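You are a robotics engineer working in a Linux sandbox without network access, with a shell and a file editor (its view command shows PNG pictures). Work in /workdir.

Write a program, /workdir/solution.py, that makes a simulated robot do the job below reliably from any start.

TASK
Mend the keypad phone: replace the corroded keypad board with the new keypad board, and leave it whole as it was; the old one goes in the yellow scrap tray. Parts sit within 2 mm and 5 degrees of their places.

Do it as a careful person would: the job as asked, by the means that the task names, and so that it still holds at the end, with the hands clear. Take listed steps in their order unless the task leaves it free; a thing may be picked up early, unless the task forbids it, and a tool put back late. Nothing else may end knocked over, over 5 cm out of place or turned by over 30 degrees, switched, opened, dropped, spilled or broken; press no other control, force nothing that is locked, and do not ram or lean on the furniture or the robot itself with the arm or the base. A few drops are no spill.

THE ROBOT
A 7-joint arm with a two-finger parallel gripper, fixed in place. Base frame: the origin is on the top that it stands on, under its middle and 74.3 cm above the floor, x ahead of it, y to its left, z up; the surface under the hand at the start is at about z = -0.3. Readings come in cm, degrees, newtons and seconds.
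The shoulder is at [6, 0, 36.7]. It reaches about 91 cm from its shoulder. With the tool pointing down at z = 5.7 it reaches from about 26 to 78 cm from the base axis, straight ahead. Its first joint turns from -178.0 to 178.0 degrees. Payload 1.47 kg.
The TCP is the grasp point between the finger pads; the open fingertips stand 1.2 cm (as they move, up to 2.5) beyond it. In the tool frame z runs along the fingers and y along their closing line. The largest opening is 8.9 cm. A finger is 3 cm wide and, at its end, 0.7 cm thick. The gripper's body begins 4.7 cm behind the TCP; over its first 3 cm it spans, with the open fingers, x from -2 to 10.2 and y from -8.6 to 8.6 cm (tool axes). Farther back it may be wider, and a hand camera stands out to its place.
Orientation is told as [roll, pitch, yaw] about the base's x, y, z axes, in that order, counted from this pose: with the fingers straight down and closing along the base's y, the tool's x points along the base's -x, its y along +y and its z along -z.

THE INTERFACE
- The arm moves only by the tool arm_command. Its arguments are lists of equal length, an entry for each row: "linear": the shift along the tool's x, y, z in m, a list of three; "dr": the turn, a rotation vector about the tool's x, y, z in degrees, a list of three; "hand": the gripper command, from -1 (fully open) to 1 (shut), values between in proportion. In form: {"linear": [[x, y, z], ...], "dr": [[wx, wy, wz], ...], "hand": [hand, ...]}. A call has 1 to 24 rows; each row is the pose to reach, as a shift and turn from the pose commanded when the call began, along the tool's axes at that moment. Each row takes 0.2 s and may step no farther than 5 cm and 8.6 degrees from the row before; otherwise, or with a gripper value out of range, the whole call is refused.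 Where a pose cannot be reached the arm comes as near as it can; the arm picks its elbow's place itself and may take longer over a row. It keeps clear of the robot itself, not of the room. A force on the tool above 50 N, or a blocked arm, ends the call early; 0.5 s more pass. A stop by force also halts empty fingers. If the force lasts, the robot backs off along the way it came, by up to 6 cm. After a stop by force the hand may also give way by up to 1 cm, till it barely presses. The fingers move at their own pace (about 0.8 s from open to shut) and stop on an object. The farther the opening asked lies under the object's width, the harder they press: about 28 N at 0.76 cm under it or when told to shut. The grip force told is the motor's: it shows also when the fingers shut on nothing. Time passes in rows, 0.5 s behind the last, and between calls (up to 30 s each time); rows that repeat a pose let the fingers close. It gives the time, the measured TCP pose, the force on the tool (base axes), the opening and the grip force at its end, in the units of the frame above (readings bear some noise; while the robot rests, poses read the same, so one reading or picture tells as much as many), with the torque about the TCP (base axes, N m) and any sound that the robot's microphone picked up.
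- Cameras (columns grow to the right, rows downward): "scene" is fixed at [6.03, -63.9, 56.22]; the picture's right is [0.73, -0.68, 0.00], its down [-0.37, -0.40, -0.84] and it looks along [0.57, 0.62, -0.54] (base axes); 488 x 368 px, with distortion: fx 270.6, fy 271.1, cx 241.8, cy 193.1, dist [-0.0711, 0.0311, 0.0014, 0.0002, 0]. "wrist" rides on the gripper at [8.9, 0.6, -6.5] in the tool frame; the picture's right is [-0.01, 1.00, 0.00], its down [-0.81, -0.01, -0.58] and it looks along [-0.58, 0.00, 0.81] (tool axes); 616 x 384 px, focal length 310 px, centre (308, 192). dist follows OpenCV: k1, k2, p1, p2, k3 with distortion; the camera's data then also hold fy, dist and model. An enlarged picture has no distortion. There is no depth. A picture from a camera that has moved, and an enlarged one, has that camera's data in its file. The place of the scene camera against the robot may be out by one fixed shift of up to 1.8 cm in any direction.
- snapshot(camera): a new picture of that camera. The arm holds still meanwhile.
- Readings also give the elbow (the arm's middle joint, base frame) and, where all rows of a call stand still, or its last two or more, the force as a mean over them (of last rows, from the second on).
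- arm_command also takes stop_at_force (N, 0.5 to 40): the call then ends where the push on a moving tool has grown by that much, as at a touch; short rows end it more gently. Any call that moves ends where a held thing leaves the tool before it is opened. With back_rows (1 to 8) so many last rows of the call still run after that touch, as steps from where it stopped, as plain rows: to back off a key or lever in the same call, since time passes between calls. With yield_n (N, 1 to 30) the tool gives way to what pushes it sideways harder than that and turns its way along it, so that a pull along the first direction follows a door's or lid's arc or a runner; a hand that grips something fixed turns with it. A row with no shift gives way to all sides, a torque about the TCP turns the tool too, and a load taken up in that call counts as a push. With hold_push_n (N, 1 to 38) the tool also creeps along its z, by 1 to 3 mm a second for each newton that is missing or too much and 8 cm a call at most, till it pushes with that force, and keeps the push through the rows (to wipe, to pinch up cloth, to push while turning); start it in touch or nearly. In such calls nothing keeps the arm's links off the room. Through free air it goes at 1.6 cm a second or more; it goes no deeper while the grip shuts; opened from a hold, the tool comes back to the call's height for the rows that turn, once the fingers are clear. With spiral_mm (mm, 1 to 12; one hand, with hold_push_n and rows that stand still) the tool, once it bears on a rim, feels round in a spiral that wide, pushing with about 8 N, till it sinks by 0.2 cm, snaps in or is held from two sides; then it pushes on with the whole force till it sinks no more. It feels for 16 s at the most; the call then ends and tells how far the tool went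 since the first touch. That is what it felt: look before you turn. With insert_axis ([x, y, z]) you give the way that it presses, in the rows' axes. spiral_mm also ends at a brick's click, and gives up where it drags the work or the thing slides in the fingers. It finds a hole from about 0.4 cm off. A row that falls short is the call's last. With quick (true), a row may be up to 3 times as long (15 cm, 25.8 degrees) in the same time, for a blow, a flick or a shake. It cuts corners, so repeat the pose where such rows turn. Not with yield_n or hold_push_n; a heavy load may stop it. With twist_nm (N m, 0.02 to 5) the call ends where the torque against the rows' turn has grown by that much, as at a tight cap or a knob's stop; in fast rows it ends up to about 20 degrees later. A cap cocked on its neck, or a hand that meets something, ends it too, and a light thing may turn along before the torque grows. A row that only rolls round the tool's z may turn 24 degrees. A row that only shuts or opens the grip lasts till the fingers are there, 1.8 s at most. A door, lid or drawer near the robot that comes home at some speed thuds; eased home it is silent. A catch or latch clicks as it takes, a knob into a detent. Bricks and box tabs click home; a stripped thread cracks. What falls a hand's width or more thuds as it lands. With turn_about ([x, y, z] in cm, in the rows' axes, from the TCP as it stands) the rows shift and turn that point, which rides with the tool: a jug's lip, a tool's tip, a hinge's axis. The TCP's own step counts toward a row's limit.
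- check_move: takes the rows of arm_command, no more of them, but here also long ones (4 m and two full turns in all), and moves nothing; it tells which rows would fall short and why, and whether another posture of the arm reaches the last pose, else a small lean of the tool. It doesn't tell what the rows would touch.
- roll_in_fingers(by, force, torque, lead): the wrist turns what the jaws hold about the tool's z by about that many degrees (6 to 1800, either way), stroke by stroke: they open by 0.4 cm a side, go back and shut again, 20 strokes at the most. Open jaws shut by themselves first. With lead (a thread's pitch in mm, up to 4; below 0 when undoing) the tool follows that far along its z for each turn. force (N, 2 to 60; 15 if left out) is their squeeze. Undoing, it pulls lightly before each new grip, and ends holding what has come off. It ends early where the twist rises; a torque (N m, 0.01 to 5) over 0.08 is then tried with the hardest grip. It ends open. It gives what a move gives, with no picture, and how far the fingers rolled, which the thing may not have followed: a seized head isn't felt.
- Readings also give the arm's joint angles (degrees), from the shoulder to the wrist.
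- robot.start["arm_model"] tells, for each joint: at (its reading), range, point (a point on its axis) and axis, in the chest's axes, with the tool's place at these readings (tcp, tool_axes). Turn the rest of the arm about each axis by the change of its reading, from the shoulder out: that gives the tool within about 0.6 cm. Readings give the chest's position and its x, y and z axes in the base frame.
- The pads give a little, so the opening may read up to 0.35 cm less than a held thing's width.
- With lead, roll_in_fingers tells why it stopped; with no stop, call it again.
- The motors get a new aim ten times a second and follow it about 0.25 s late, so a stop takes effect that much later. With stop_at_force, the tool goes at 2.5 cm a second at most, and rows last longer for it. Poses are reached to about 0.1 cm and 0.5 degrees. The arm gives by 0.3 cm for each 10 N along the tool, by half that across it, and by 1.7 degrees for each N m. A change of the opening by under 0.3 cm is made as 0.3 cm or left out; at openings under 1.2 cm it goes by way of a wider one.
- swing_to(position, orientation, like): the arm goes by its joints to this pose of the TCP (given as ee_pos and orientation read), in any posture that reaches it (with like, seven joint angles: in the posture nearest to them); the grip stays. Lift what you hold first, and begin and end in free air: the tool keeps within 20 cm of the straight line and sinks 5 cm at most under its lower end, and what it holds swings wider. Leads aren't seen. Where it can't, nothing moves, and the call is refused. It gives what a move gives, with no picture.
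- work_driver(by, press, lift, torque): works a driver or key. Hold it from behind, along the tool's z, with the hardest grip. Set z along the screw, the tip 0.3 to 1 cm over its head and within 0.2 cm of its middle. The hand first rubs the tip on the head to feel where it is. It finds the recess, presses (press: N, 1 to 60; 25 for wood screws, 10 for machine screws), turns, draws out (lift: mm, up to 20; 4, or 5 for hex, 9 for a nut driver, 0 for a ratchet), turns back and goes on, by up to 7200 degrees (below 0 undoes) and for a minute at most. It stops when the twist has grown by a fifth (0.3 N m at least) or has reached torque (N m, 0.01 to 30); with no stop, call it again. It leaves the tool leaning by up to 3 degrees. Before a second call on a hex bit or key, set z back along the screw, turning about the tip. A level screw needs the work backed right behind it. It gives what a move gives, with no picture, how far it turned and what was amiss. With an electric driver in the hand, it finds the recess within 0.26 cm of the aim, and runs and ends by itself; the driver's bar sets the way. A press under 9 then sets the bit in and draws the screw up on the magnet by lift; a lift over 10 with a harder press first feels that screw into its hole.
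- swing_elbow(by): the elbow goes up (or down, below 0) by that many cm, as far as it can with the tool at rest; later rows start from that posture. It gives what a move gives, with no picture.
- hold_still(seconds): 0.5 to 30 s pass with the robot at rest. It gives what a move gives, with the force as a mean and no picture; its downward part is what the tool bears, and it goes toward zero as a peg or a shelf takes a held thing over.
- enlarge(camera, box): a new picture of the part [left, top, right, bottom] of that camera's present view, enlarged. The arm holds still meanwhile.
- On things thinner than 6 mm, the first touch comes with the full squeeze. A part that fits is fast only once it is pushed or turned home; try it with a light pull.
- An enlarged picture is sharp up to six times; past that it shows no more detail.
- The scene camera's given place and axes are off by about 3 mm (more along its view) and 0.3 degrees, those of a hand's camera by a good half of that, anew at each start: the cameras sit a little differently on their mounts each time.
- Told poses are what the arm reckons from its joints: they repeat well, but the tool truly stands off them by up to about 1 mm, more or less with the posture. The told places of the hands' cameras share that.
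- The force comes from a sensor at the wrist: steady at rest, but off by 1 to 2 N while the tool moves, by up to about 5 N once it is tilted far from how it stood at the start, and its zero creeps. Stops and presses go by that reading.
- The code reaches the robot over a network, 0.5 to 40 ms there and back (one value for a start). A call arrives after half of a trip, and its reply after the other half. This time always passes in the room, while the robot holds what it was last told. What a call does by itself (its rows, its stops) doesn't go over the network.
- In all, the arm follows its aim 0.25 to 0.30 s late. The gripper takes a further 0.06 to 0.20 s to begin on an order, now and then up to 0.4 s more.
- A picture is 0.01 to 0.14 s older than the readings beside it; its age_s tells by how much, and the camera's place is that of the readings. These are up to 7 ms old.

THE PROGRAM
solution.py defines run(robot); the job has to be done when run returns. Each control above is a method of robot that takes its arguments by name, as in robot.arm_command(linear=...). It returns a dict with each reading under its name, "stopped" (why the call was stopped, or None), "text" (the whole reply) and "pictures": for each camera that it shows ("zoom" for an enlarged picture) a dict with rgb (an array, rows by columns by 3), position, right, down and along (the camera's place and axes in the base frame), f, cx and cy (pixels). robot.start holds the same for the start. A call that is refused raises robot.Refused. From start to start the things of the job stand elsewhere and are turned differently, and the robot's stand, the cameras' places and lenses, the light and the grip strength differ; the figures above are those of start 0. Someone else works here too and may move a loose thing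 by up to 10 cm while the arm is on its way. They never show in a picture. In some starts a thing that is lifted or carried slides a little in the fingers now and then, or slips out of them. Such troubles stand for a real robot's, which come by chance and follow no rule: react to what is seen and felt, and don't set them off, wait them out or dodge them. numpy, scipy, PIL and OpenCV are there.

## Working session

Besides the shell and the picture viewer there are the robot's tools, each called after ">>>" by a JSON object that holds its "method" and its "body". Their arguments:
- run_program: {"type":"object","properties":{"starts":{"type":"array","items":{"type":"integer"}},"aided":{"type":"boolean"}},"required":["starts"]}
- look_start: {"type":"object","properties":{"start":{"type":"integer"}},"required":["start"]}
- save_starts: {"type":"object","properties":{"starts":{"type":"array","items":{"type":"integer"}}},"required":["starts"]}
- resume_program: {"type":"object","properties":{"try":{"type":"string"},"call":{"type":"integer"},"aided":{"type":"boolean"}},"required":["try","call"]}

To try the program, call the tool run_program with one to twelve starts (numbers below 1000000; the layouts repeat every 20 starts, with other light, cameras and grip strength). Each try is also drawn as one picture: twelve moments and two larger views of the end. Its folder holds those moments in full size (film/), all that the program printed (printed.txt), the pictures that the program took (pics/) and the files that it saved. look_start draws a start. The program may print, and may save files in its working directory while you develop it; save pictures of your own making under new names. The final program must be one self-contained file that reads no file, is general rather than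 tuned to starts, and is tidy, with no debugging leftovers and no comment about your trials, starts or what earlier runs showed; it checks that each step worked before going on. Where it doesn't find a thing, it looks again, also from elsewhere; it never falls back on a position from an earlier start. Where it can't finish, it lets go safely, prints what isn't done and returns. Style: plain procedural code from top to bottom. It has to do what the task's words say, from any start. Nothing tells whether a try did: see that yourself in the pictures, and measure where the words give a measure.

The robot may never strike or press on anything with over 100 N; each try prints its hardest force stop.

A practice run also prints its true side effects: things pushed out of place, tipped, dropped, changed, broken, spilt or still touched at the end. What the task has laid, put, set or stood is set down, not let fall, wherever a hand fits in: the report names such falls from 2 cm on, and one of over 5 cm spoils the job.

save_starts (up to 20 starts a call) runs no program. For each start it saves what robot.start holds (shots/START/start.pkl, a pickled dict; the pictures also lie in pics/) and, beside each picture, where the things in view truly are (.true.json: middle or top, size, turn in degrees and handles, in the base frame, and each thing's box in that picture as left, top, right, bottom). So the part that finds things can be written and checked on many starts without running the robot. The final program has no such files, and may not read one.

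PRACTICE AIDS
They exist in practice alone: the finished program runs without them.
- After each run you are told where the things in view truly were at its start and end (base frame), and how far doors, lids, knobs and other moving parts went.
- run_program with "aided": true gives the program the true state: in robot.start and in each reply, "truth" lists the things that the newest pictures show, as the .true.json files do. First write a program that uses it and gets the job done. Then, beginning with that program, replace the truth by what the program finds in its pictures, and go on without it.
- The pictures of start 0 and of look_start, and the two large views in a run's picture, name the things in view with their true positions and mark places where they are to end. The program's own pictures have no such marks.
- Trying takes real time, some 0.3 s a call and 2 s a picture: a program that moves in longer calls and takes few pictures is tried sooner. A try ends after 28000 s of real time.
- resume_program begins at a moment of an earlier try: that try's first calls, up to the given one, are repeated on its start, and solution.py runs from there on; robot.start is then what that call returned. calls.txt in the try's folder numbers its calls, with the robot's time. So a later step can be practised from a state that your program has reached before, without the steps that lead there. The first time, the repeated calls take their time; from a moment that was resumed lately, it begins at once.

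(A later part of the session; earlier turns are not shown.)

```bash
cd /workdir; wc -l src/*.py dev/*.py; cat src/a_head.py src/b_const.py src/c_geom.py src/d_shapes.py src/d_table.py
```

```text
    9 src/a_head.py
   13 src/b_const.py
   57 src/c_geom.py
   92 src/d_shapes.py
   37 src/d_table.py
  198 src/e_vision.py
  120 src/f_motion.py
  121 src/g_find.py
  214 src/h_handle.py
   53 src/i_run.py
   13 dev/build.py
  151 dev/lib0.py
   33 dev/m.py
   43 dev/m_orbit.py
   24 dev/models.py
   10 dev/mont.py
   11 dev/pm.py
    5 dev/sub.py
   15 dev/t1.py
    8 dev/t10.py
   16 dev/t11.py
   14 dev/t2.py
   24 dev/t3.py
    7 dev/t4.py
   23 dev/t5.py
   10 dev/t6.py
    7 dev/t7.py
   19 dev/t8.py
   17 dev/t9.py
   22 dev/t_bow.py
    8 dev/t_cam.py
    7 dev/t_leaf.py
   17 dev/t_reach.py
    5 dev/tail.py
   21 dev/u.py
   58 dev/v.py
   45 dev/wrap.py
 1547 total
"""Mend the keypad phone: take it apart, swap its keypad board and rebuild it.

Lengths are in cm and angles in degrees. A pose is a 4 x 4 matrix in the base frame. A thing's
own frame lies under its middle, with x towards the keypad end of the phone and z up.
"""
import cv2
import numpy as np
from scipy.spatial.transform import Rotation


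FULL_GAP = 8.9
FINGER_WIDTH = 3.0
SHOULDER_X = 6.0
TOOL_AXES = np.diag([-1.0, 1.0, -1.0])   # the tool's axes in the upright frame used for the hand
FAINT_EDGE = 2.0                         # grey levels a pixel
TIGHT = 0.04                             # how near a fitted edge lies to the pictured one
BITE_DEPTH = 0.14                        # how far the fingertips go below a thin part's top
CRUISE = 4.6                             # height of the TCP over the phone's seam when carrying
LOOKOUT_Z = 35.0
LOOKOUTS = [(20, 36), (15, 26), (20, 50), (50, 38), (-20, 40), (-20, 54), (50, 52), (80, 36)]
TRIES = 20
FEELS = [(0, 0), (0, 0), (0.05, 0), (-0.05, 0), (0, 0.05), (0, -0.05)]

# ---------------------------------------------------------------- geometry

def pose(x=0.0, y=0.0, z=0.0, yaw=0.0, pitch=0.0, roll=0.0):
    frame = np.eye(4)
    frame[:3, :3] = Rotation.from_euler("xyz", [roll, pitch, yaw], degrees=True).as_matrix()
    frame[:3, 3] = x, y, z
    return frame


def angles(frame):
    """Yaw, pitch and roll of a pose."""
    return Rotation.from_matrix(frame[:3, :3]).as_euler("xyz", degrees=True)[::-1]


def tilt(frame):
    return np.degrees(np.arccos(np.clip(frame[2, 2], -1, 1)))


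def level(frame, z=None):
    """The pose without its tilt, at another height if one is given."""
    return pose(frame[0, 3], frame[1, 3], frame[2, 3] if z is None else z, angles(frame)[0])


def raised(frame, by):
    return pose(z=by) @ frame


def relative(origin, frame):
    return np.linalg.inv(origin) @ frame


def apply(frame, points):
    return np.asarray(points) @ frame[:3, :3].T + frame[:3, 3]


def nudge(step):
    """The pose for a shift and a rotation vector in radians."""
    frame = pose(*step[:3])
    frame[:3, :3] = Rotation.from_rotvec(step[3:6]).as_matrix()
    return frame


def offset(origin, frame):
    """The step for which origin @ nudge(step) is frame."""
    between = relative(origin, frame)
    return np.r_[between[:3, 3], Rotation.from_matrix(between[:3, :3]).as_rotvec()]


def wrap(angle):
    return (angle + 180.0) % 360.0 - 180.0


def tip_length(gap):
    """How far the fingertips stand beyond the TCP at this opening."""
    return np.sqrt(5.3 ** 2 - ((gap - 1.9) / 2) ** 2) - 2.78


# ---------------------------------------------------------------- edge models

def outline(x, y, z, length, width, corner=0.0, sign=0, wall=0.0, limit=99.0, pitch=0.16):
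    """Points round a level, rounded rectangle: x, y, z, outward normal, sign, wall, limit.

    sign is 1 where the inside is brighter, -1 where it is darker and 0 where that varies. Where
    a side faces the camera, its foot, a wall's height lower, is the edge that shows. An edge is
    hidden if its side faces the camera by a slope over limit (away from it, for a limit below 0).
    """
    rows = []
    half = np.array([length, width]) / 2
    for quarter, normal in enumerate(np.array([(1, 0), (0, 1), (-1, 0), (0, -1)])):
        along = normal[::-1] * [-1, 1]
        straight = abs(along @ half) - max(corner, 0.05)
        count = int(round(2 * straight / pitch))
        for index in range(count):
            shift = straight * ((2 * index + 1) / count - 1)
            rows.append(np.r_[normal * half + along * shift, normal])
        count = int(round(np.pi / 2 * corner / pitch))
        for index in range(count):
            angle = np.pi / 2 * (quarter + (index + 0.5) / count)
            out = np.array([np.cos(angle), np.sin(angle)])
            rows.append(np.r_[(normal + along) * (half - corner) + corner * out, out])
    return np.array([(x + px, y + py, z, nx, ny, sign, wall, limit) for px, py, nx, ny in rows])


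def disc(x, y, z, radius, sign):
    return outline(x, y, z, 2 * radius, 2 * radius, radius, sign)


def scaled(model, scale, across=None):
    return model * [scale, across or scale, scale, 1, 1, 1, scale, 1]


def bowed(model, rise):
    """The model arched across its width, as a soft part is in the jaws."""
    arch = rise * np.cos(np.pi / 2 * model[:, 1] / model[:, 1].max())
    return model + np.outer(arch, [0, 0, 1, 0, 0, 0, 0, 0])


def key_grid(x):
    return [(x + 0.8 * row, 1.1 * column) for row in range(-2, 3) for column in (-1, 0, 1)]


def shell_model():
    return np.vstack([outline(0, 0, 0.93, 11.2, 4.7, 0.53), outline(-2.2, 0, 0.95, 3.38, 2.98),
                      outline(-4.65, 0, 0.95, 0.16, 1.19), outline(2.94, 0, 0.95, 4.07, 3.36)])


def keymat_model():
    base = outline(0, 0, 0.14, 4.6, 3.8, 0.06, wall=0.09)
    return np.vstack([outline(x, y, 0.45, 0.748, 1.04, 0.06, 1, limit=0.12)
                      for x, y in key_grid(0.2)] + [base[base[:, 0] < 2.0]])


def dome_model():
    return np.vstack([disc(x, y, 0.11, 0.25, 0) for x, y in key_grid(0.2)]
                     + [outline(0, 0, 0.08, 4.6, 3.81, 0, 1, wall=0.04)])


def display_model():
    return np.vstack([outline(-0.2, 0, 0.35, 3.4, 3.0, 0, -1), outline(1.86, 0, 0.35, 0.49, 1.8),
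                      outline(0, 0, 0.33, 4.21, 3.4, 0.1, limit=0.01)])


def earpiece_model():
    return np.vstack([outline(0, 0, 0.35, 0.365, 1.0, 0.07, 1, pitch=0.08),
                      outline(0, 0, 0.32, 0.7, 1.41, 0.13, -1, wall=0.28, pitch=0.08)])


def board_model():
    brackets = outline(-2.0, 0, 0.32, 4.42, 3.65, 0, 1, wall=0.2)
    at_corners = (np.abs(brackets[:, 0] + 2.0) > 1.66) & (np.abs(brackets[:, 1]) > 1.27)
    return np.vstack([outline(0, 0, 0.1, 10.38, 4.0, 0.2, wall=0.03), brackets[at_corners],
                      outline(-4.64, 0, 0.265, 0.87, 1.61, 0, 1, wall=0.14)])


def contacts_model():
    return np.vstack([disc(x, y, 0.12, 0.265, 1) for x, y in key_grid(2.95)])


def mat_model():
    pads = [outline(x, -0.33, 0, 3.32, 2.78, 0.5, 1) for x in (-3.75, 3.75)]
    bars = [outline(x, 7.7, 0, 0.77, 5.42, 0.1, 1) for x in (-3.75, 3.75)]
    return np.vstack(pads + bars + [outline(-2.76, -7.95, 0, 3.14, 2.39, 0.5, 1),
                                    outline(3.95, -7.95, 0, 0.45, 1.1, 0, 1)])


def tray_model():
    return np.vstack([outline(0, 0, 2.15, 13.9, 8.46, 0.8, wall=1.9),
                      outline(0, 0, 2.2, 13.4, 7.9, 0.6, pitch=0.4)])


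# Each part at its nominal size.
#   seat: its x and z in the phone; depth: how far it sinks past the tops of its guides
#   rest: its place on the spare mat
#   width, room, squeeze: between the gripped faces; how much wider and narrower the jaws go
#   grips: x, height and pitch of the fingertips, in its seat, on a rest and on a flat top
#   soft: it bends, so it takes only the lightest grip
#   sink: how far the hand may go on past the part's place to feel it land
#   seen: the share of its edges that shows that it is there
BITE = (0, -0.04, 10)
BOARD = dict(size=(10.4, 4.0, 0.3), seat=(0, 0.3), depth=0.45, width=4.0, room=0.7, squeeze=0.25,
             grips=[(0, -0.18, 0), (0, -0.18, 0), BITE], soft=False, sink=0.4)
PARTS = {
    "front shell": dict(
        model=shell_model(), size=(11.2, 4.7, 0.95), seat=(0, 0), depth=1.0, rest=(0, 7.7, 0),
        width=4.7, room=1.1, squeeze=0.9, grips=[(0, 0.16, 0)] * 3, soft=False, sink=0.4, seen=0.5),
    "keymat": dict(
        model=keymat_model(), size=(4.6, 3.8, 0.5), seat=(2.75, 0.52), depth=0.3,
        rest=(-3.75, -0.33, 0), width=3.27, room=0.8, squeeze=0.06, grips=[(0.2, 0.2, 0)] * 3,
        soft=True, sink=0.05, seen=0.5),
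    "dome sheet": dict(
        model=dome_model(), size=(4.6, 3.8, 0.12), seat=(2.75, 0.42), depth=0.6,
        rest=(3.75, -0.33, 0), width=3.8, room=0.6, squeeze=0.08, grips=[BITE, (0, -0.18, 0), BITE],
        soft=True, sink=-0.14, seen=0.5),
    "display": dict(
        model=display_model(), size=(4.2, 3.4, 0.35), seat=(-2.0, 0.42), depth=0.22,
        rest=(-2.76, -7.95, 0), width=3.4, room=0.8, squeeze=0.25, grips=[(0, 0.07, 0)] * 3,
        soft=False, sink=0.4, seen=0.5),
    "earpiece": dict(
        model=earpiece_model(), size=(0.7, 1.4, 0.35), seat=(-4.64, 0.42), depth=0.2,
        rest=(1.0, -5.0, -0.75), width=1.4, room=0.6, squeeze=0.25,
        grips=[(-0.25, 0.165, -11)] + [(-0.25, 0.115, -11)] * 2, soft=False, sink=0.4, seen=0.5),
    "old board": dict(BOARD, model=board_model(), seen=0.4),
    "new board": dict(BOARD, model=np.vstack([board_model(), contacts_model()]), seen=0.5),
}
ON_BOARD = ["earpiece", "display", "dome sheet", "keymat"]
```

```bash
cd /workdir; cat src/e_vision.py src/f_motion.py
```

```text
# ---------------------------------------------------------------- matching models to pictures

def project(view, points):
    local = apply(np.linalg.inv(view["camera"]), points)
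    return view["centre"] + view["f"] * local[..., :2] / np.maximum(local[..., 2:], 0.5)


def camera_pose(picture):
    frame = pose(*picture["position"])
    axes = np.c_[picture["right"], picture["down"], picture["along"]]
    frame[:3, :3] = Rotation.from_matrix(axes).as_matrix()
    return frame


def make_view(picture, hand, gap, mount):
    """A picture with its camera's pose and a mask of what the fingers leave free."""
    rgb = np.asarray(picture["rgb"], np.float32)
    view = {"rgb": rgb, "smooth": cv2.GaussianBlur(rgb, (0, 0), 0.8),
            "camera": hand @ mount, "hand": hand, "f": picture["f"],
            "centre": np.array([picture["cx"], picture["cy"]]) - 0.5,
            "free": np.ones(rgb.shape[:2], np.float32)}
    tip = -tip_length(gap)
    for side in (-1, 1):
        for thick, low in ((0.8, tip - 0.05), (1.5, tip + 1.4), (4.0, tip + 3.0)):
            corners = [(x, side * (gap / 2 + y), z) for x in (-1.7, 1.7)
                       for y in (-0.04, thick) for z in (low, 4.0)]
            hull = cv2.convexHull(project(view, apply(hand, corners)).astype(np.int32))
            cv2.fillConvexPoly(view["free"], hull, 0.0)
    view["free"][[0, 1, -2, -1], :] = view["free"][:, [0, 1, -2, -1]] = 0
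    return view


def sample(image, pixels):
    pixels = pixels.astype(np.float32)
    return cv2.remap(image, pixels[..., 0], pixels[..., 1], cv2.INTER_LINEAR)


def plan_view(view, frame, half, cell):
    """The picture laid into a pose's x-y plane, rows along y, and where it is valid."""
    ticks = np.arange(-int(half / cell), int(half / cell) + 1) * cell
    x, y = np.meshgrid(ticks, ticks)
    pixels = project(view, apply(frame, np.stack([x, y, 0 * x], -1)))
    per_cell = cell * view["f"] / np.linalg.norm(view["camera"][:3, 3] - frame[:3, 3])
    image = cv2.GaussianBlur(view["rgb"], (0, 0), max(0.5, 0.35 * per_cell))
    return sample(image, pixels), sample(view["free"], pixels) > 0.99


def seen_edges(model, frame, view):
    """A model's edge points as this view shows them, and which of them are in sight."""
    eye = apply(np.linalg.inv(frame), view["camera"][:3, 3])
    points = model[:, :3].copy()
    towards = eye - points
    facing = (towards[:, :2] * model[:, 3:5]).sum(1) / np.abs(towards[:, 2])
    points[:, 2] -= np.where(facing > 0, model[:, 6], 0.0)
    return points, facing * np.sign(model[:, 7]) < np.abs(model[:, 7])


def search(view, model, guess, reach, swing, cell, count=1):
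    """The best matches of a model in the plane of a guess, within a reach and a turn."""
    top = np.median(model[:, 2])
    radius = np.hypot(model[:, 0], model[:, 1]).max() + 0.5
    rim = int(radius / cell) + 1
    plane = guess @ pose(z=top)
    image, valid = plan_view(view, plane, (rim + int(reach / cell) + 1.5) * cell, cell)
    image = cv2.GaussianBlur(image, (0, 0), 0.8)
    valid = cv2.erode(valid.astype(np.uint8), np.ones((5, 5), np.uint8)).astype(np.float32)
    gx, gy = (cv2.Sobel(image, cv2.CV_32F, a, 1 - a) / 8 for a in (1, 0))
    bx, by = (cv2.Sobel(image.max(2), cv2.CV_32F, a, 1 - a) / 8 for a in (1, 0))
    xx, yy, xy = (gx * gx).mean(2), (gy * gy).mean(2), (gx * gy).mean(2)
    signed = valid / np.sqrt(bx * bx + by * by + FAINT_EDGE ** 2)
    either = valid / (xx + yy + FAINT_EDGE ** 2)
    field = np.dstack([bx * signed, by * signed, (xx - yy) * either, 2 * xy * either])
    eye = apply(np.linalg.inv(plane), view["camera"][:3, 3])
    steps = int(np.ceil(swing / min(6.0, np.degrees(1.5 * cell / radius))))
    found = []
    for yaw in np.linspace(-swing, swing, 2 * steps + 1):
        turn = pose(yaw=yaw)
        points, shown = seen_edges(model, guess @ turn, view)
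        points = apply(turn, points[shown] - [0, 0, top])
        flat = eye[:2] + (points[:, :2] - eye[:2]) * eye[2] / (eye[2] - points[:, 2:])
        col, row = np.clip(np.round(flat / cell).astype(int) + rim, 0, 2 * rim).T
        nx, ny = (model[shown, 3:5] @ turn[:2, :2].T).T
        sign = model[shown, 5]
        marks = np.c_[-sign * nx, -sign * ny, (sign == 0) * (nx * nx - ny * ny),
                      (sign == 0) * 2 * nx * ny, np.ones(len(sign))]
        stamp = np.zeros((2 * rim + 1, 2 * rim + 1, 5), np.float32)
        np.add.at(stamp, (row, col), marks)
        in_sight = cv2.matchTemplate(valid, stamp[..., 4].copy(), cv2.TM_CCORR)
        score = cv2.matchTemplate(field, stamp[..., :4].copy(), cv2.TM_CCORR)
        score /= np.maximum(in_sight, 0.6 * len(sign))
        for _ in range(count):
            _, best, _, (u, v) = cv2.minMaxLoc(score)
            middle = (len(score) - 1) / 2
            found.append((best, guess @ pose((u - middle) * cell, (v - middle) * cell, 0, yaw)))
            cv2.circle(score, (u, v), 5, -1.0, -1)
    matches = []
    for best, frame in sorted(found, key=lambda match: -match[0]):
        apart = (offset(other, frame) for _, other in matches)
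        if all(np.hypot(*step[:2]) + abs(step[5]) * radius > 6 * cell for step in apart):
            matches.append((best, frame))
            if len(matches) == count:
                break
    return matches


def edge_errors(view, model, frame, window):
    """Look across each model edge, by up to a window, for the edge in the picture.

    Gives the model points in sight, how far off each is (cm, across the line of sight), how
    that changes as the point moves (base axes), and how clear its edge is (0 to 1).
    """
    points, shown = seen_edges(model, frame, view)
    world = apply(frame, points)
    pixels = project(view, world)
    shown &= sample(view["free"], pixels[None])[0] > 0.99
    if not shown.any():
        return np.zeros((0, 3)), np.zeros(0), np.zeros((0, 3)), np.zeros(0)
    model, points, world, pixels = model[shown], points[shown], world[shown], pixels[shown]
    slopes = np.stack([project(view, world + 1e-3 * axis) - pixels for axis in np.eye(3)], 2) * 1e3
    outward = np.einsum("nij,nj->ni", slopes, model[:, 3:5] @ frame[:3, :2].T)
    along = np.einsum("nij,nj->ni", slopes, (model[:, [4, 3]] * [-1, 1]) @ frame[:3, :2].T)
    along /= np.linalg.norm(along, axis=1, keepdims=True)
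    across = along[:, ::-1] * [1, -1]
    across *= np.sign((across * outward).sum(1, keepdims=True))
    per_cm = view["f"] / np.linalg.norm(world.mean(0) - view["camera"][:3, 3])
    half = max(2.0, window * per_cm)
    ticks = np.arange(-int(2 * half) - 3, int(2 * half) + 4) / 2
    lines = pixels[:, None] + ticks[:, None] * across[:, None]
    profile = np.mean([sample(view["smooth"], lines + shift * along[:, None])
                       for shift in np.linspace(-0.03, 0.03, 3) * per_cm], 0)
    change = profile[:, :-2] - profile[:, 2:]
    darker = profile[:, :-2].max(2) - profile[:, 2:].max(2)
    strength = np.sqrt((change ** 2).mean(2)) * (darker * model[:, 5:6] >= 0)
    before, middle, after = strength[:, :-2], strength[:, 1:-1], strength[:, 2:]
    ticks = ticks[2:-2]
    peaks = (middle > before) & (middle >= after) & (sample(view["free"], lines)[:, 2:-2] > 0.99)
    best = np.argmax(peaks * np.sqrt(middle) * np.exp(-0.7 * (ticks / half) ** 2), 1)
    at = np.arange(len(best)), best
    bend = np.minimum(before[at] - 2 * middle[at] + after[at], -1e-6)
    error = ticks[best] + np.clip(0.25 * (before[at] - after[at]) / bend, -0.25, 0.25)
    clear = peaks[at] * np.clip(middle[at] / FAINT_EDGE - 0.4, 0, 1)
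    return points, error / per_cm, np.einsum("ni,nij->nj", across, slopes) / per_cm, clear


def pose_slopes(points, slopes, frame):
    local = slopes @ frame[:3, :3]
    return np.c_[local, np.cross(points, local)]


def robust_step(slopes, errors, clear, window, drift, spread):
    """Least squares that discounts stray edges and holds on to a prior."""
    step = np.zeros(len(spread))
    for width in np.array([1.0, 0.6, 0.4, 0.3]) * window:
        weight = clear / (1 + ((errors - slopes @ step) / width) ** 2) ** 2 / window ** 2
        normal = slopes.T @ (slopes * weight[:, None]) + np.diag(spread ** -2.0)
        step = np.linalg.solve(normal, slopes.T @ (weight * errors) - drift / spread ** 2)
    return step


def fit(views, model, start, spread, window=0.15):
    """Refine a pose on one or more views; the score is the share of edges that are found."""
    spread = np.r_[spread[:3], np.radians(spread[3:])]
    frame = start
    for width in np.geomspace(window, TIGHT, 6):
        parts = [edge_errors(view, model, frame, width) for view in views]
        points, errors, slopes, clear = map(np.concatenate, zip(*parts))
        slopes = pose_slopes(points, slopes, frame)
        step = robust_step(slopes, errors, clear, width, offset(start, frame), spread)
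        frame = frame @ nudge(step)
    due = sum(seen_edges(model, frame, view)[1].sum() for view in views)
    hits = clear * np.exp(-((errors - slopes @ step) / (0.6 * TIGHT)) ** 2)
    return frame, hits.sum() / max(len(hits), 0.4 * due)


def calibrate(views, model, frame, scale, mount):
    """Solve for a thing's pose and size together with the camera's pose on the hand."""
    spread = np.array([5, 5, 5, 0.003, 0.003, 1, 0.2, 0.3, 0.3, 0.3, 0.006, 0.006, 0.006])
    correction = np.eye(4)
    own = [view["found"] for view in views]
    for width in np.geomspace(0.2, TIGHT, 8):
        rows = []
        for view, first in zip(views, own):
            view["camera"] = view["hand"] @ mount @ correction
            seen = frame if first is None else first
            points, errors, slopes, clear = edge_errors(view, scaled(model, scale), seen, width)
            world = apply(frame, points)
            errors = errors + ((apply(seen, points) - world) * slopes).sum(1)
            in_camera = apply(np.linalg.inv(view["camera"]), world)
            growth = (slopes * (world - frame[:3, 3])).sum(1) / scale
            rows.append((np.c_[pose_slopes(points, slopes, frame), growth,
                               -pose_slopes(in_camera, slopes, view["camera"])], errors, clear))
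        drift = np.r_[offset(level(frame), frame), scale - 1, offset(np.eye(4), correction)]
        width = width if own[0] is None else 0.6
        step = robust_step(*map(np.concatenate, zip(*rows)), width, drift, spread)
        frame, scale, correction = frame @ nudge(step), scale + step[6], correction @ nudge(step[7:])
        own = [None] * len(views)
    return frame, scale, mount @ correction


# ---------------------------------------------------------------- moving the arm

def hand_pose(reading):
    return pose(*reading["ee_pos"], *reading["orientation"][::-1])


def connect(robot):
    """All that is known of the arm: its commanded pose and opening, readings and camera."""
    hand = hand_pose(robot.start)
    arm = {"robot": robot, "aim": hand, "gap": robot.start["finger_gap"], "reading": robot.start,
           "mount": relative(hand, camera_pose(robot.start["pictures"]["wrist"]))}
    arm["lens"] = look(arm)
    return arm


def bearing(frame):
    return np.degrees(np.arctan2(frame[1, 3], frame[0, 3] - SHOULDER_X))


def wrist_angle(hand):
    """About where the last joint stands for this pose of the hand."""
    return wrap(bearing(hand) - angles(hand)[0] - 180.0)


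def rows_for(arm, path):
    steps = np.array([offset(arm["aim"], frame) for frame in path])
    return {"linear": (steps[:, :3] @ TOOL_AXES / 100).tolist(),
            "dr": np.degrees(steps[:, 3:] @ TOOL_AXES).tolist(),
            "hand": [float(np.clip(1 - 2 * arm["gap"] / FULL_GAP, -1, 1))] * len(path)}


def follow(arm, path, **options):
    """Run through a list of poses; tells whether the last one was reached without a stop."""
    for first in range(0, len(path), 24):
        part = path[first:first + 24]
        reading = arm["reading"] = arm["robot"].arm_command(**rows_for(arm, part), **options)
        if "out of reach" in reading["text"]:
            brief(arm, 'REACH') #D
            arm["aim"] = hand_pose(reading)
            return False
        if reading["stopped"]:
            if 'asked' not in reading['text']: brief(arm, 'STOPPED') #D
            here = hand_pose(reading)
            near = min([arm["aim"]] + part, key=lambda frame: np.abs(frame - here).sum())
            arm["aim"] = pose(*(here - near)[:3, 3]) @ near
            return False
        arm["aim"] = part[-1]
    return True


def glide(arm, target, step=3.0, **options):
    """Move in a line, easing in and out, and turn the way that the wrist's range allows."""
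    start, end = (np.r_[frame[:3, 3], angles(frame)] for frame in (arm["aim"], target))
    change = end - start
    change[3] = (bearing(target) - wrist_angle(target)
                 - bearing(arm["aim"]) + wrist_angle(arm["aim"]))
    rows = max(np.linalg.norm(change[:3]) / step, np.linalg.norm(change[3:]) / 7.0)
    shares = (1 - np.cos(np.linspace(0, np.pi, int(np.pi / 2 * rows) + 2)[1:])) / 2
    return follow(arm, [pose(*(start + share * change)) for share in shares], **options)


def swing(arm, target):
    """Go by the joints, into the posture with the elbow up."""
    arm["reading"] = arm["robot"].swing_to(
        position=target[:3, 3].tolist(), orientation=angles(target)[::-1].tolist(),
        like=[bearing(target), 0, 0, 110, 0, 60, wrist_angle(target)])
    arm["aim"] = target


def set_gap(arm, gap):
    arm["gap"] = gap
    aim = arm["aim"]
    for _ in range(3):
        if follow(arm, [aim] * 4):
            break


def rest(arm):
    arm["reading"] = arm["robot"].hold_still(seconds=0.5)


def settle(arm, target, across=0.03, height=0.05, lean=0.4, tries=30):
    """Hop on the spot until the hand, which lands a little differently each time, is in place."""
    unloaded = np.array(arm["reading"]["ft_force"])
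    glide(arm, target, step=0.6)
    limits = np.r_[across, across, height, np.radians([lean, 0.5, 0.3])]
    for attempt in range(tries):
        miss = offset(hand_pose(arm["reading"]), target)
        touching = np.linalg.norm(arm["reading"]["ft_force"] - unloaded) > 2.5
        if touching or np.all(np.abs(miss) < limits * (1 + (attempt / tries) ** 2)):
            break
        better = target @ nudge(miss * [0.4, 0.4, 0.4, 0.25, 0.25, 0.25])
        follow(arm, [raised(better, 0.2), better, better])
        arm["aim"] = target


def touch(arm, depth, force=2.0):
    """Sink by up to this depth; tells whether the tool met something."""
    count = int(depth / 0.1) + 1
    path = [raised(arm["aim"], -depth * (row + 1) / count) for row in range(count)]
    return not follow(arm, path, stop_at_force=force)


def look(arm, points=None):
    """A view from the hand camera at rest, enlarged on these points if any are given."""
    rest(arm)
    hand = hand_pose(arm["reading"])
    if points is None:
        picture = arm["robot"].snapshot(camera="wrist")["pictures"]["wrist"]
    else:
        lens = arm["lens"]
        size = np.array(lens["free"].shape[::-1])
        pixels = project(lens, apply(lens["hand"] @ np.linalg.inv(hand), points))
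        half = size / 2 * np.clip(((np.ptp(pixels, axis=0) + 20) / size).max(), 1 / 6, 0.9)
        middle = np.clip((pixels.min(0) + pixels.max(0)) / 2, half, size - half)
        box = np.r_[middle - half, middle + half].round().astype(int).tolist()
        picture = arm["robot"].enlarge(camera="wrist", box=box)["pictures"]["zoom"]
    return make_view(picture, hand, arm["reading"]["finger_gap"], arm["mount"])
```

```bash
cd /workdir; cat src/g_find.py
```

```text
# ---------------------------------------------------------------- finding things

def corners(frame, size, margin=0.0):
    return apply(frame, [(x * (size[0] / 2 + margin), y * (size[1] / 2 + margin), z * size[2])
                         for x in (-1, 1) for y in (-1, 1) for z in (0, 1)])


def extent(model):
    return np.abs(model[:, :3]).max(0) * [2, 2, 1]


def best_matches(view, models, guesses, reach, swing, cell, count=1):
    found = [(score, frame, model) for model in models for guess in guesses
             for score, frame in search(view, model, guess, reach, swing, cell, count)]
    return sorted(found, key=lambda match: -match[0])


def hunt(arm, name, models, guess, turn, least):
    """Search from high above, from one lookout after another; gives the pose and its model."""
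    lookouts = [pose(SHOULDER_X, yaw=angle) @ pose(radius, 0, LOOKOUT_Z, 180, 35)
                for angle, radius in LOOKOUTS]
    for lookout in lookouts:
        if np.abs(lookout - arm["aim"]).max() > 1:
            glide(arm, raised(arm["aim"], LOOKOUT_Z + 3 - arm["aim"][2, 3]))
            swing(arm, lookout)
        view = look(arm)
        under = pose(*view["camera"][:2, 3], guess[2, 3], angles(guess)[0])
        middling = models[len(models) // 2]
        for rough, frame, _ in best_matches(view, [middling], [under], 32, turn, 0.25, 3):
            if "phone" in arm and np.linalg.norm((frame - arm["phone"])[:2, 3]) < 6:
                continue
            close = look(arm, corners(frame, extent(middling), 2.5))
            score, frame, model = best_matches(close, models, [frame], 1.2, 5, 0.08)[0]
            log('hunt', name, round(rough, 2), round(score, 2), P(frame)[:4]) #D
            if score > least:
                return frame, model
    raise RuntimeError(f"the {name} was not found")


def facing(*frames):
    """No turn, or a half turn of the hand where the wrist's range calls for it at these poses."""
    return min(pose(), pose(yaw=180),
               key=lambda turn: max(162, *(abs(wrist_angle(frame @ turn)) for frame in frames)))


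def travel(arm, target, step=3.0):
    """Go to a pose, passing over the phone and keeping off tall things round the work."""
    phone = arm["phone"]
    if arm["aim"][2, 3] > phone[2, 3] + 22:
        above = pose(*phone[:2, 3], arm["aim"][2, 3], bearing(phone) + 180)
        swing(arm, above)
        glide(arm, level(above, phone[2, 3] + 14))
    height = max(phone[2, 3] + CRUISE, target[2, 3])
    legs = [raised(arm["aim"], max(0, phone[2, 3] + CRUISE - arm["aim"][2, 3])),
            raised(target, height - target[2, 3]), target]
    if np.linalg.norm((target - arm["aim"])[:2, 3]) < 1:
        legs = [target]
    for leg in legs:
        if np.abs(leg - arm["aim"]).max() > 0.01 and not (glide(arm, leg, step) or glide(arm, leg, step)):
            return False
    return True


def find_phone(arm):
    """Find the phone, and learn from it the size of the parts and how the camera is mounted."""
    sizes = [scaled(shell_model(), size) for size in np.linspace(0.91, 1.09, 7)]
    arm["phone"], model = hunt(arm, "phone", sizes, pose(z=1.8), 180, 0.78)
    scale = extent(model)[0] / extent(shell_model())[0]
    rough = arm["phone"]
    hands = [rough @ pose(yaw=90 * quarter) for quarter in range(4)]
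    views = []
    for index, hand in enumerate(sorted(hands, key=wrist_angle)):
        hand = hand @ pose(yaw=wrist_angle(hand) - np.clip(wrist_angle(hand), -140, 140))
        for height in (16, 7) if index % 2 == 0 else (7, 16):
            travel(arm, raised(hand, height))
            view = look(arm, corners(rough, extent(model), 0.5 if views else 2.0))
            guesses = [raised(rough, z) for z in ((0,) if views else np.linspace(-1.5, 1.5, 7))]
            _, found, model = best_matches(view, [model], guesses, 1.5, 4, 0.07)[0]
            rough, score = fit([view], model, found, [1, 1, 1, 0.5, 0.5, 10])
            log('cal', round(score, 2), P(rough)) #D
            view["found"] = rough
            if score > 0.5:
                views.append(view)
    if len(views) < 5:
        raise RuntimeError("the phone could not be measured")
    phone, arm["scale"], mount = calibrate(views, shell_model(), level(rough), scale, arm["mount"])
    arm["phone"] = level(phone)
    error = feel_shell(arm) - phone[2, 3]
    log('CAL', P(phone), arm["scale"], P(relative(arm["mount"], mount)), 'touch', error) #D
    arm["mount"] = raised(mount, error)
    arm["phone"] = raised(arm["phone"], error)


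def over_shell(arm):
    """Bring the fingertips just over the shell's two long edges, clear of the keys and window."""
    set_gap(arm, 3.3 * arm["scale"])
    top = PARTS["front shell"]["size"][2] * arm["scale"] + tip_length(arm["gap"])
    hand = arm["phone"] @ pose(x=-0.7 * arm["scale"], z=top) @ facing(arm["phone"])
    travel(arm, raised(hand, 1.2))
    return top


def feel_shell(arm):
    """The height of the foot of the shell on the phone, by a light touch on its top."""
    top = over_shell(arm)
    if not touch(arm, 2.2):
        raise RuntimeError("the shell was not felt where it was seen")
    rest(arm)
    brief(arm, 'felt') #D
    height = arm["reading"]["ee_pos"][2] - top
    glide(arm, raised(arm["aim"], 2))
    return height


def find_mat(arm):
    """The pose of the tops of the spare mat's rests, and how the mat is stretched."""
    sizes = np.linspace(0.925, 1.075, 5)
    models = [scaled(mat_model(), x, y) for x in sizes for y in sizes]
    return hunt(arm, "spare mat", models, raised(arm["phone"], -0.93 * arm["scale"]), 12, 0.6)
```

```bash
cd /workdir; cat src/h_handle.py src/i_run.py; cat dev/wrap.py dev/build.py dev/L dev/pm.py
```

```text
# ---------------------------------------------------------------- looking at parts

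def parts_in(phone, scale):
    """The table of parts at the size that they have here, each at its seat in the phone."""
    parts = {}
    for name, part in PARTS.items():
        seat = phone @ pose(part["seat"][0] * scale, 0, part["seat"][1] * scale)
        parts[name] = dict(part, name=name, model=scaled(part["model"], scale), seat=seat, at=seat,
                           width=part["width"] * scale, size=np.multiply(part["size"], scale))
    return parts


def apart(part, frame, other):
    """How far the corners of a part lie apart at two poses, sideways and in height."""
    change = corners(relative(frame, other), part["size"]) - corners(pose(), part["size"])
    return np.hypot(change[:, 0], change[:, 1]).max(), np.abs(change[:, 2]).max()


def measure(views, part, guess, reach, bows=(0,)):
    """A part's pose near a guess, and its score. What the views cannot tell is kept as guessed."""
    cell = 0.03 if part["size"][0] < 6 else 0.05
    spread = [1, 1, 1e-3 if len(views) == 1 else 0.5, 0.01, 0.01, 10]
    matches = []
    for model in (bowed(part["model"], bow) for bow in bows):
        for _, frame in search(views[-1], model, guess, reach, 8, cell, 2):
            matches.append((*fit(views, model, frame, spread), model))
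    plain, plain_score, model = max(matches, key=lambda match: match[1])
    free, free_score = fit(views, model, plain, [1, 1, 0.5, 8, 8, 10])
    log('  measure', part['name'], len(views), P(relative(guess, plain))[:4], round(plain_score, 2), 'free', P(relative(guess, free)), round(free_score, 2), 'bow', round((model - part['model']).max(), 2)) #D
    differs = apart(part, plain, free)[1] > 0.1 or tilt(relative(plain, free)) > 4.5
    if differs and free_score > plain_score + (0.06 if part["size"][0] > 2 else 0.12):
        return free, free_score
    return plain, plain_score


def inspect(arm, part, guess):
    """Look closely, from three places, at where a part is thought to lie."""
    tag(part['name'].split()[-1] + '_insp') #D
    over = level(guess, max(guess[2, 3] + 5.5, arm["phone"][2, 3] + CRUISE)) @ facing(guess)
    inward = -np.sign(relative(arm["phone"], over)[1, 3] + 3)
    aside = pose(*(5 * inward * arm["phone"][:3, 1])) @ over
    views = []
    for hand in (over, aside, over @ pose(x=4)):
        travel(arm, hand)
        views.append(look(arm, corners(guess, part["size"], 0.8)))
    return measure(views, part, level(guess), 0.8)


def glance(arm, part, guess, bows=(0,)):
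    """A part's pose and score near a guess, as seen from where the hand is."""
    return measure([look(arm, corners(guess, part["size"], 0.8))], part, guess, 0.5, bows)


def in_hand(arm, part, held):
    """How a part sits between the jaws, given how it should; None if it is not there."""
    bows = np.arange(0, 0.31, 0.05) if part["soft"] else (0,)
    frame, score = glance(arm, part, hand_pose(arm["reading"]) @ held, bows)
    seen = relative(hand_pose(arm["reading"]), frame)
    yaw, pitch, _ = angles(seen)
    if score < part["seen"] or not jaws_fit(arm, part):
        return None
    return pose(seen[0, 3], 0, seen[2, 3], 180 * round(yaw / 180), pitch)


def locate(arm, part):
    """Bring a part's pose up to date."""
    frame, score = inspect(arm, part, part["at"])
    log('LOCATE', part['name'], P(relative(part['at'], frame)), round(score, 2)); show_truth(part['name'].split()[-1]) #D
    if score < part["seen"]:
        raise RuntimeError(f"the {part['name']} was not found")
    if tilt(frame) < 1 and abs(frame[2, 3] - part["at"][2, 3]) < 0.15:
        frame[2, 3] = (frame[2, 3] + part["at"][2, 3]) / 2
    part["at"] = frame


# ---------------------------------------------------------------- moving parts

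def jaws_fit(arm, part):
    """Whether the opening and the grip force are those of a hold on this part."""
    spare = arm["reading"]["finger_gap"] - part["width"]
    if part["soft"]:
        return -0.2 < spare < 0.08 and arm["reading"]["grasp_force"] < 8
    return abs(spare) < 0.1


def grip_pose(arm, part, turn):
    """Where the hand goes to grip a part as it lies, and whether that is a bite at its edges."""
    frame, seat = part["at"], part["seat"]
    seated = np.linalg.norm((frame - seat)[:3, 3]) < 1
    on_rest = abs(frame[2, 3] - arm["mat"]["at"][2, 3]) < 0.25 and tilt(frame) < 3
    grip = part["grips"][0 if seated else 1 if on_rest else 2]
    x, height, pitch = grip
    base = level(frame, seat[2, 3]) if seated and grip == BITE else frame
    corner = pose(-FINGER_WIDTH / 2 * np.sign(pitch), 0, tip_length(part["width"]))
    return base @ pose(x, 0, height, 0, pitch) @ corner @ turn, grip == BITE and tilt(frame) < 3


def feel_top(arm, part, hand):
    """Set the depth of a bite by a touch on the part's top.

    The pads are rounded at their ends, so only their lower corners catch a thin part's edges.
    """
    set_gap(arm, 1.0)
    if not touch(arm, 1.8):
        return hand
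    rest(arm)
    felt = arm["reading"]["ee_pos"][2] - tip_length(1.0) + tip_length(part["width"])
    log('   top', round(felt - hand[2, 3], 3)) #D
    glide(arm, raised(hand, 1.5), 0.4)
    return raised(hand, np.clip(felt - BITE_DEPTH - hand[2, 3], -0.12, 0.12))


def rehearse_grip(arm, wide, narrow):
    """The jaws stop in steps that shift with each full opening: find steps that suit a soft part."""
    for attempt in range(20):
        set_gap(arm, wide)
        set_gap(arm, narrow)
        if abs(arm["reading"]["finger_gap"] - narrow) < 0.018 + 0.001 * attempt:
            break
        set_gap(arm, FULL_GAP - 0.13 * attempt)
    log('  rehearsed', attempt, round(narrow, 3), arm["reading"]["finger_gap"]) #D


def let_go(arm, part):
    set_gap(arm, part["width"] + 0.45)
    glide(arm, raised(arm["aim"], 1.5), 0.4)


def lift_alone(arm):
    """Lift a part off the board's pins; tells whether the board and its display stayed down."""
    display = arm["parts"]["display"]
    before, first_score = glance(arm, display, display["at"])
    for _ in range(2):
        glide(arm, raised(arm["aim"], 0.33), 0.1)
        after, score = glance(arm, display, before)
        if score < 0.7 * first_score or apart(display, before, after)[1] > 0.15:
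            log('  BOARD CAME UP'); show_truth('keypad board') #D
            return False
    return True


def pick(arm, part, turn, attempt):
    """Grip a part and lift it clear; gives its pose in the hand, or None if that failed."""
    tag(part['name'].split()[-1] + '_pick') #D
    wide, narrow = part["width"] + part["room"], part["width"] - part["squeeze"]
    hand, bite = grip_pose(arm, part, turn)
    travel(arm, raised(hand, 1.5))
    if bite:
        hand = feel_top(arm, part, hand)
    hand = raised(hand, (0, -0.02, 0.02)[attempt % 3])
    if part["soft"]:
        rehearse_grip(arm, wide, narrow)
    set_gap(arm, wide)
    settle(arm, raised(hand, 1.0), 0.05, 0.1)
    if touch(arm, 0.9, 4.0):
        brief(arm, 'BLOCKED') #D
        glide(arm, raised(hand, 1.5), 0.4)
        return None
    settle(arm, hand, 0.025, 0.02, 0.25)
    log('   miss', P(relative(hand, hand_pose(arm['reading']))), arm['reading']['joint angles']) #D
    set_gap(arm, narrow)
    brief(arm, f"grip {part['width'] - arm['reading']['finger_gap']:.3f} {arm['reading']['ee_pos'][2] - hand[2, 3]:.3f}") #D
    held = relative(hand_pose(arm["reading"]), part["at"])
    on_pins = part["soft"] and apart(part, part["seat"], part["at"])[0] < 1
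    if jaws_fit(arm, part) and (not on_pins or lift_alone(arm)):
        glide(arm, raised(hand, 1.1), 0.2)
        held = in_hand(arm, part, held)
        brief(arm, 'up'); show_truth(part['name'].split()[-1]) #D
        if held is not None:
            return held
    log('  PICK FAILED') #D
    touch(arm, max(0, arm["aim"][2, 3] - hand[2, 3]), 1.5)
    let_go(arm, part)
    return None


def put(arm, part, held, target, snug):
    """Set a held part down and let it go. In a snug seat, feel about until it goes all the way."""
    tag(part['name'].split()[-1] + '_put') #D
    hover = part["depth"] + 0.15
    part["at"] = target
    for shift in FEELS:
        travel(arm, raised(target @ np.linalg.inv(held), hover + 0.4), 1.5)
        seen = in_hand(arm, part, held)
        held = held if seen is None else seen
        if seen is None: log('  LOST'); show_truth(part['name'].split()[-1]) #D
        settle(arm, raised(target @ pose(*shift) @ np.linalg.inv(held), hover), 0.02 if snug else 0.1)
        log('   hover', P(relative(target, hand_pose(arm['reading']) @ held)), arm['reading']['joint angles']) #D
        touch(arm, hover + part["sink"], 1.5)
        brief(arm, 'down') #D
        rest(arm)
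        height = relative(target, hand_pose(arm["reading"]) @ held)[2, 3]
        log('   at', P(relative(target, hand_pose(arm["reading"]) @ held))) #D
        if seen is None or not snug or height < part["depth"] / 2:
            break
    let_go(arm, part)


def transfer(arm, name, target, tolerance):
    """Move a part to a pose, trying again until it is seen to lie there."""
    part = arm["parts"][name]
    checkpoint(arm, name) #D
    locate(arm, part)
    for attempt in range(TRIES):
        held = pick(arm, part, facing(part["at"], target), attempt)
        if held is not None:
            put(arm, part, held, target, tolerance < 0.55)
        locate(arm, part)
        log('TRANSFER', name, attempt, P(relative(target, part["at"]))) #D
        if max(apart(part, target, part["at"])) < tolerance and tilt(part["at"]) < 3:
            return
    raise RuntimeError(f"the {name} could not be put in its place")


# ---------------------------------------------------------------- the job

def press_shell(arm):
    """Press the shell, harder each time, until it stands as low as it did at the start."""
    for force in (12, 20, 28, 35, 40, 40):
        over_shell(arm)
        touch(arm, 2.2, 2.0)
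        touch(arm, 2.2, force)
        brief(arm, 'press') #D
        glide(arm, raised(arm["aim"], 2.5), 0.4)
        proud = feel_shell(arm) - arm["phone"][2, 3]
        log('SHELL', force, proud) #D
        if proud < 0.06:
            return
    raise RuntimeError("the front shell did not snap shut")


def mend(arm):
    find_phone(arm)
    phone, scale = arm["phone"], arm["scale"]
    parts = arm["parts"] = parts_in(phone, scale)
    shell, board = parts["front shell"], parts["new board"]
    mat, mat_edges = find_mat(arm)
    arm["mat"] = {"at": mat}
    stretch = np.r_[extent(mat_edges)[:2] / extent(mat_model())[:2], 1]
    tray, _ = hunt(arm, "scrap tray", [scaled(tray_model(), scale)], raised(phone, -2.1 * scale), 90, 0.78)
    board["at"], _ = hunt(arm, "new board", [board["model"]], raised(phone, -scale), 180, 0.68)

    for name in ["front shell"] + ON_BOARD[::-1]:
        transfer(arm, name, mat @ pose(*(parts[name]["rest"] * stretch)), 0.6)
        mat = arm["mat"]["at"] = level(mat, shell["at"][2, 3])
    transfer(arm, "old board", raised(tray, 0.4) @ facing(tray) @ facing(phone), 2.5)
    transfer(arm, "new board", board["seat"], 0.15)
    for name in ON_BOARD:
        transfer(arm, name, board["at"] @ relative(board["seat"], parts[name]["seat"]), 0.15)
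        if name != "keymat":
            locate(arm, board)
    transfer(arm, "front shell", phone, 0.5)
    checkpoint(arm, 'press') #D
    press_shell(arm)
    locate(arm, shell)


def run(robot):
    arm = connect(robot)
    try:
        mend(arm)
        print("The phone is mended and the corroded board is in the scrap tray.")
    except RuntimeError as problem:
        print(f"Not done: {problem}.")
    glide(arm, raised(arm["aim"], 15))


# ================================================================ development wrapper
import pickle as _pickle
np.set_printoptions(precision=3, suppress=True, linewidth=170)
_N = {'n': 0, 'tag': 'x', 'calls': 0, 'truth': {}}
def P(f): return np.r_[f[:3, 3], angles(f)]
def tag(t): _N['tag'] = t
def log(*a):
    with open('log.txt', 'a') as f: print(f"[{_N['calls']}|{_N['n']}]", *a, file=f)
def brief(arm, t=''):
    r = arm['reading']
    extra = [l[:50] for l in r['text'].split('\n') if l.split(':')[0] not in ('t','ee_pos','orientation','ft_force','torque','finger_gap','grasp_force','joint angles','elbow','chest position','chest axes',"joints allow a turn about the tool's z of", 'mean force', 'stops so far')]
    log(t, r['ee_pos'], r['orientation'], 'F', r['ft_force'], 'gap', r['finger_gap'], 'grip', r['grasp_force'], extra)
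_make_view = make_view
def make_view(picture, hand, gap, mount):
    _N['n'] += 1
    _pickle.dump(dict(picture=picture, hand=hand, gap=gap, mount=mount, truth=dict(_N['truth']), call=_N['calls']), open(f"{_N['n']:03d}_{_N['tag']}.pkl", 'wb'))
    return _make_view(picture, hand, gap, mount)
class _Spy:
    def __init__(self, robot):
        self._r = robot; self._note(robot.start)
    def _note(self, r):
        if isinstance(r, dict) and r.get('truth'):
            t = r['truth']; t = t.get('things', t) if isinstance(t, dict) else t
            _N['truth'].update({x['name']: x for x in t})
    def __getattr__(self, k):
        v = getattr(self._r, k)
        if k in ('start', 'Refused'): return v
        def call(**kw):
            r = v(**kw); _N['calls'] += 1; self._note(r); return r
        return call
def true_pose(name):
    t = _N['truth'][name]; return t
def show_truth(*words):
    for k, t in _N['truth'].items():
        if any(w in k for w in words) and 'mat' not in k.split() and 'speaker' not in k: log('   TRUE', *t.values())
def checkpoint(arm, name):
    _pickle.dump({**{k: v for k, v in arm.items() if k not in ('robot', 'lens', 'reading', 'parts')}, '_at': {k: p.get('at') for k, p in arm.get('parts', {}).items()}, '_calls': _N['calls']}, open(f"state_{name.replace(' ','_')}_{_N['calls']}.st", 'wb'))
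def restore(robot):
    _N['calls'] = _STATE['_calls']
    robot.start['pictures'] = robot.snapshot(camera='wrist')['pictures']
    arm = connect(robot); arm.update(_STATE); arm['parts'] = parts_in(arm['phone'], arm['scale'])
    for k, f in _STATE['_at'].items(): arm['parts'][k]['at'] = f
    return arm
"""build.py final | dev | exp [state.pkl]   (exp appends dev/m.py; state is embedded as _STATE)"""
import sys,glob,re,base64
mode=sys.argv[1]
src=''.join(open(f).read() for f in sorted(glob.glob('/workdir/src/*.py')))
if mode=='final':
    src=''.join(l for l in src.splitlines(True) if not l.rstrip().endswith('#D'))
else:
    src+=open('/workdir/dev/wrap.py').read()
    if len(sys.argv)>2: src+=f"\nimport base64\n_STATE=_pickle.loads(base64.b64decode({base64.b64encode(open(sys.argv[2],'rb').read())!r}))\n"
    if mode=='exp': src+=open('/workdir/dev/m.py').read()
    src+=open('/workdir/dev/tail.py').read()
compile(src,'solution.py','exec')
open('/workdir/solution.py','w').write(src)
#!/bin/bash
# L RUN [grep pattern]
sed 's/stopped in row.*asked.*/STOP/; s/  */ /g; s/\[ /[/g; s/ \]/]/g; s/\([ \[-]\)0\./\1./g' /workdir/runs/$1/log.txt | cut -c1-170 | grep -E "${2:-.}"
import sys,cv2,numpy as np,glob
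from u import *
R,cols,sc=sys.argv[1],int(sys.argv[2]),float(sys.argv[3])
fs=[f for p in sys.argv[4:] for f in sorted(glob.glob(f'/workdir/runs/{R}*/*{p}.pkl'))]
w,h=int(616*sc),int(384*sc)
M=np.zeros(((len(fs)+cols-1)//cols*h,cols*w,3),np.uint8)
for k,f in enumerate(fs):
    i=cv2.resize(np.array(pic_of(load(f))['rgb'])[:,:,::-1],(w,h),interpolation=cv2.INTER_CUBIC if sc>1 else cv2.INTER_AREA)
    cv2.putText(i,f.split('/')[-1][:-4],(3,14),0,0.5,(255,0,255),1)
    M[k//cols*h:k//cols*h+h,k%cols*w:k%cols*w+w]=i
cv2.imwrite('/workdir/pics/m.png',M)
```

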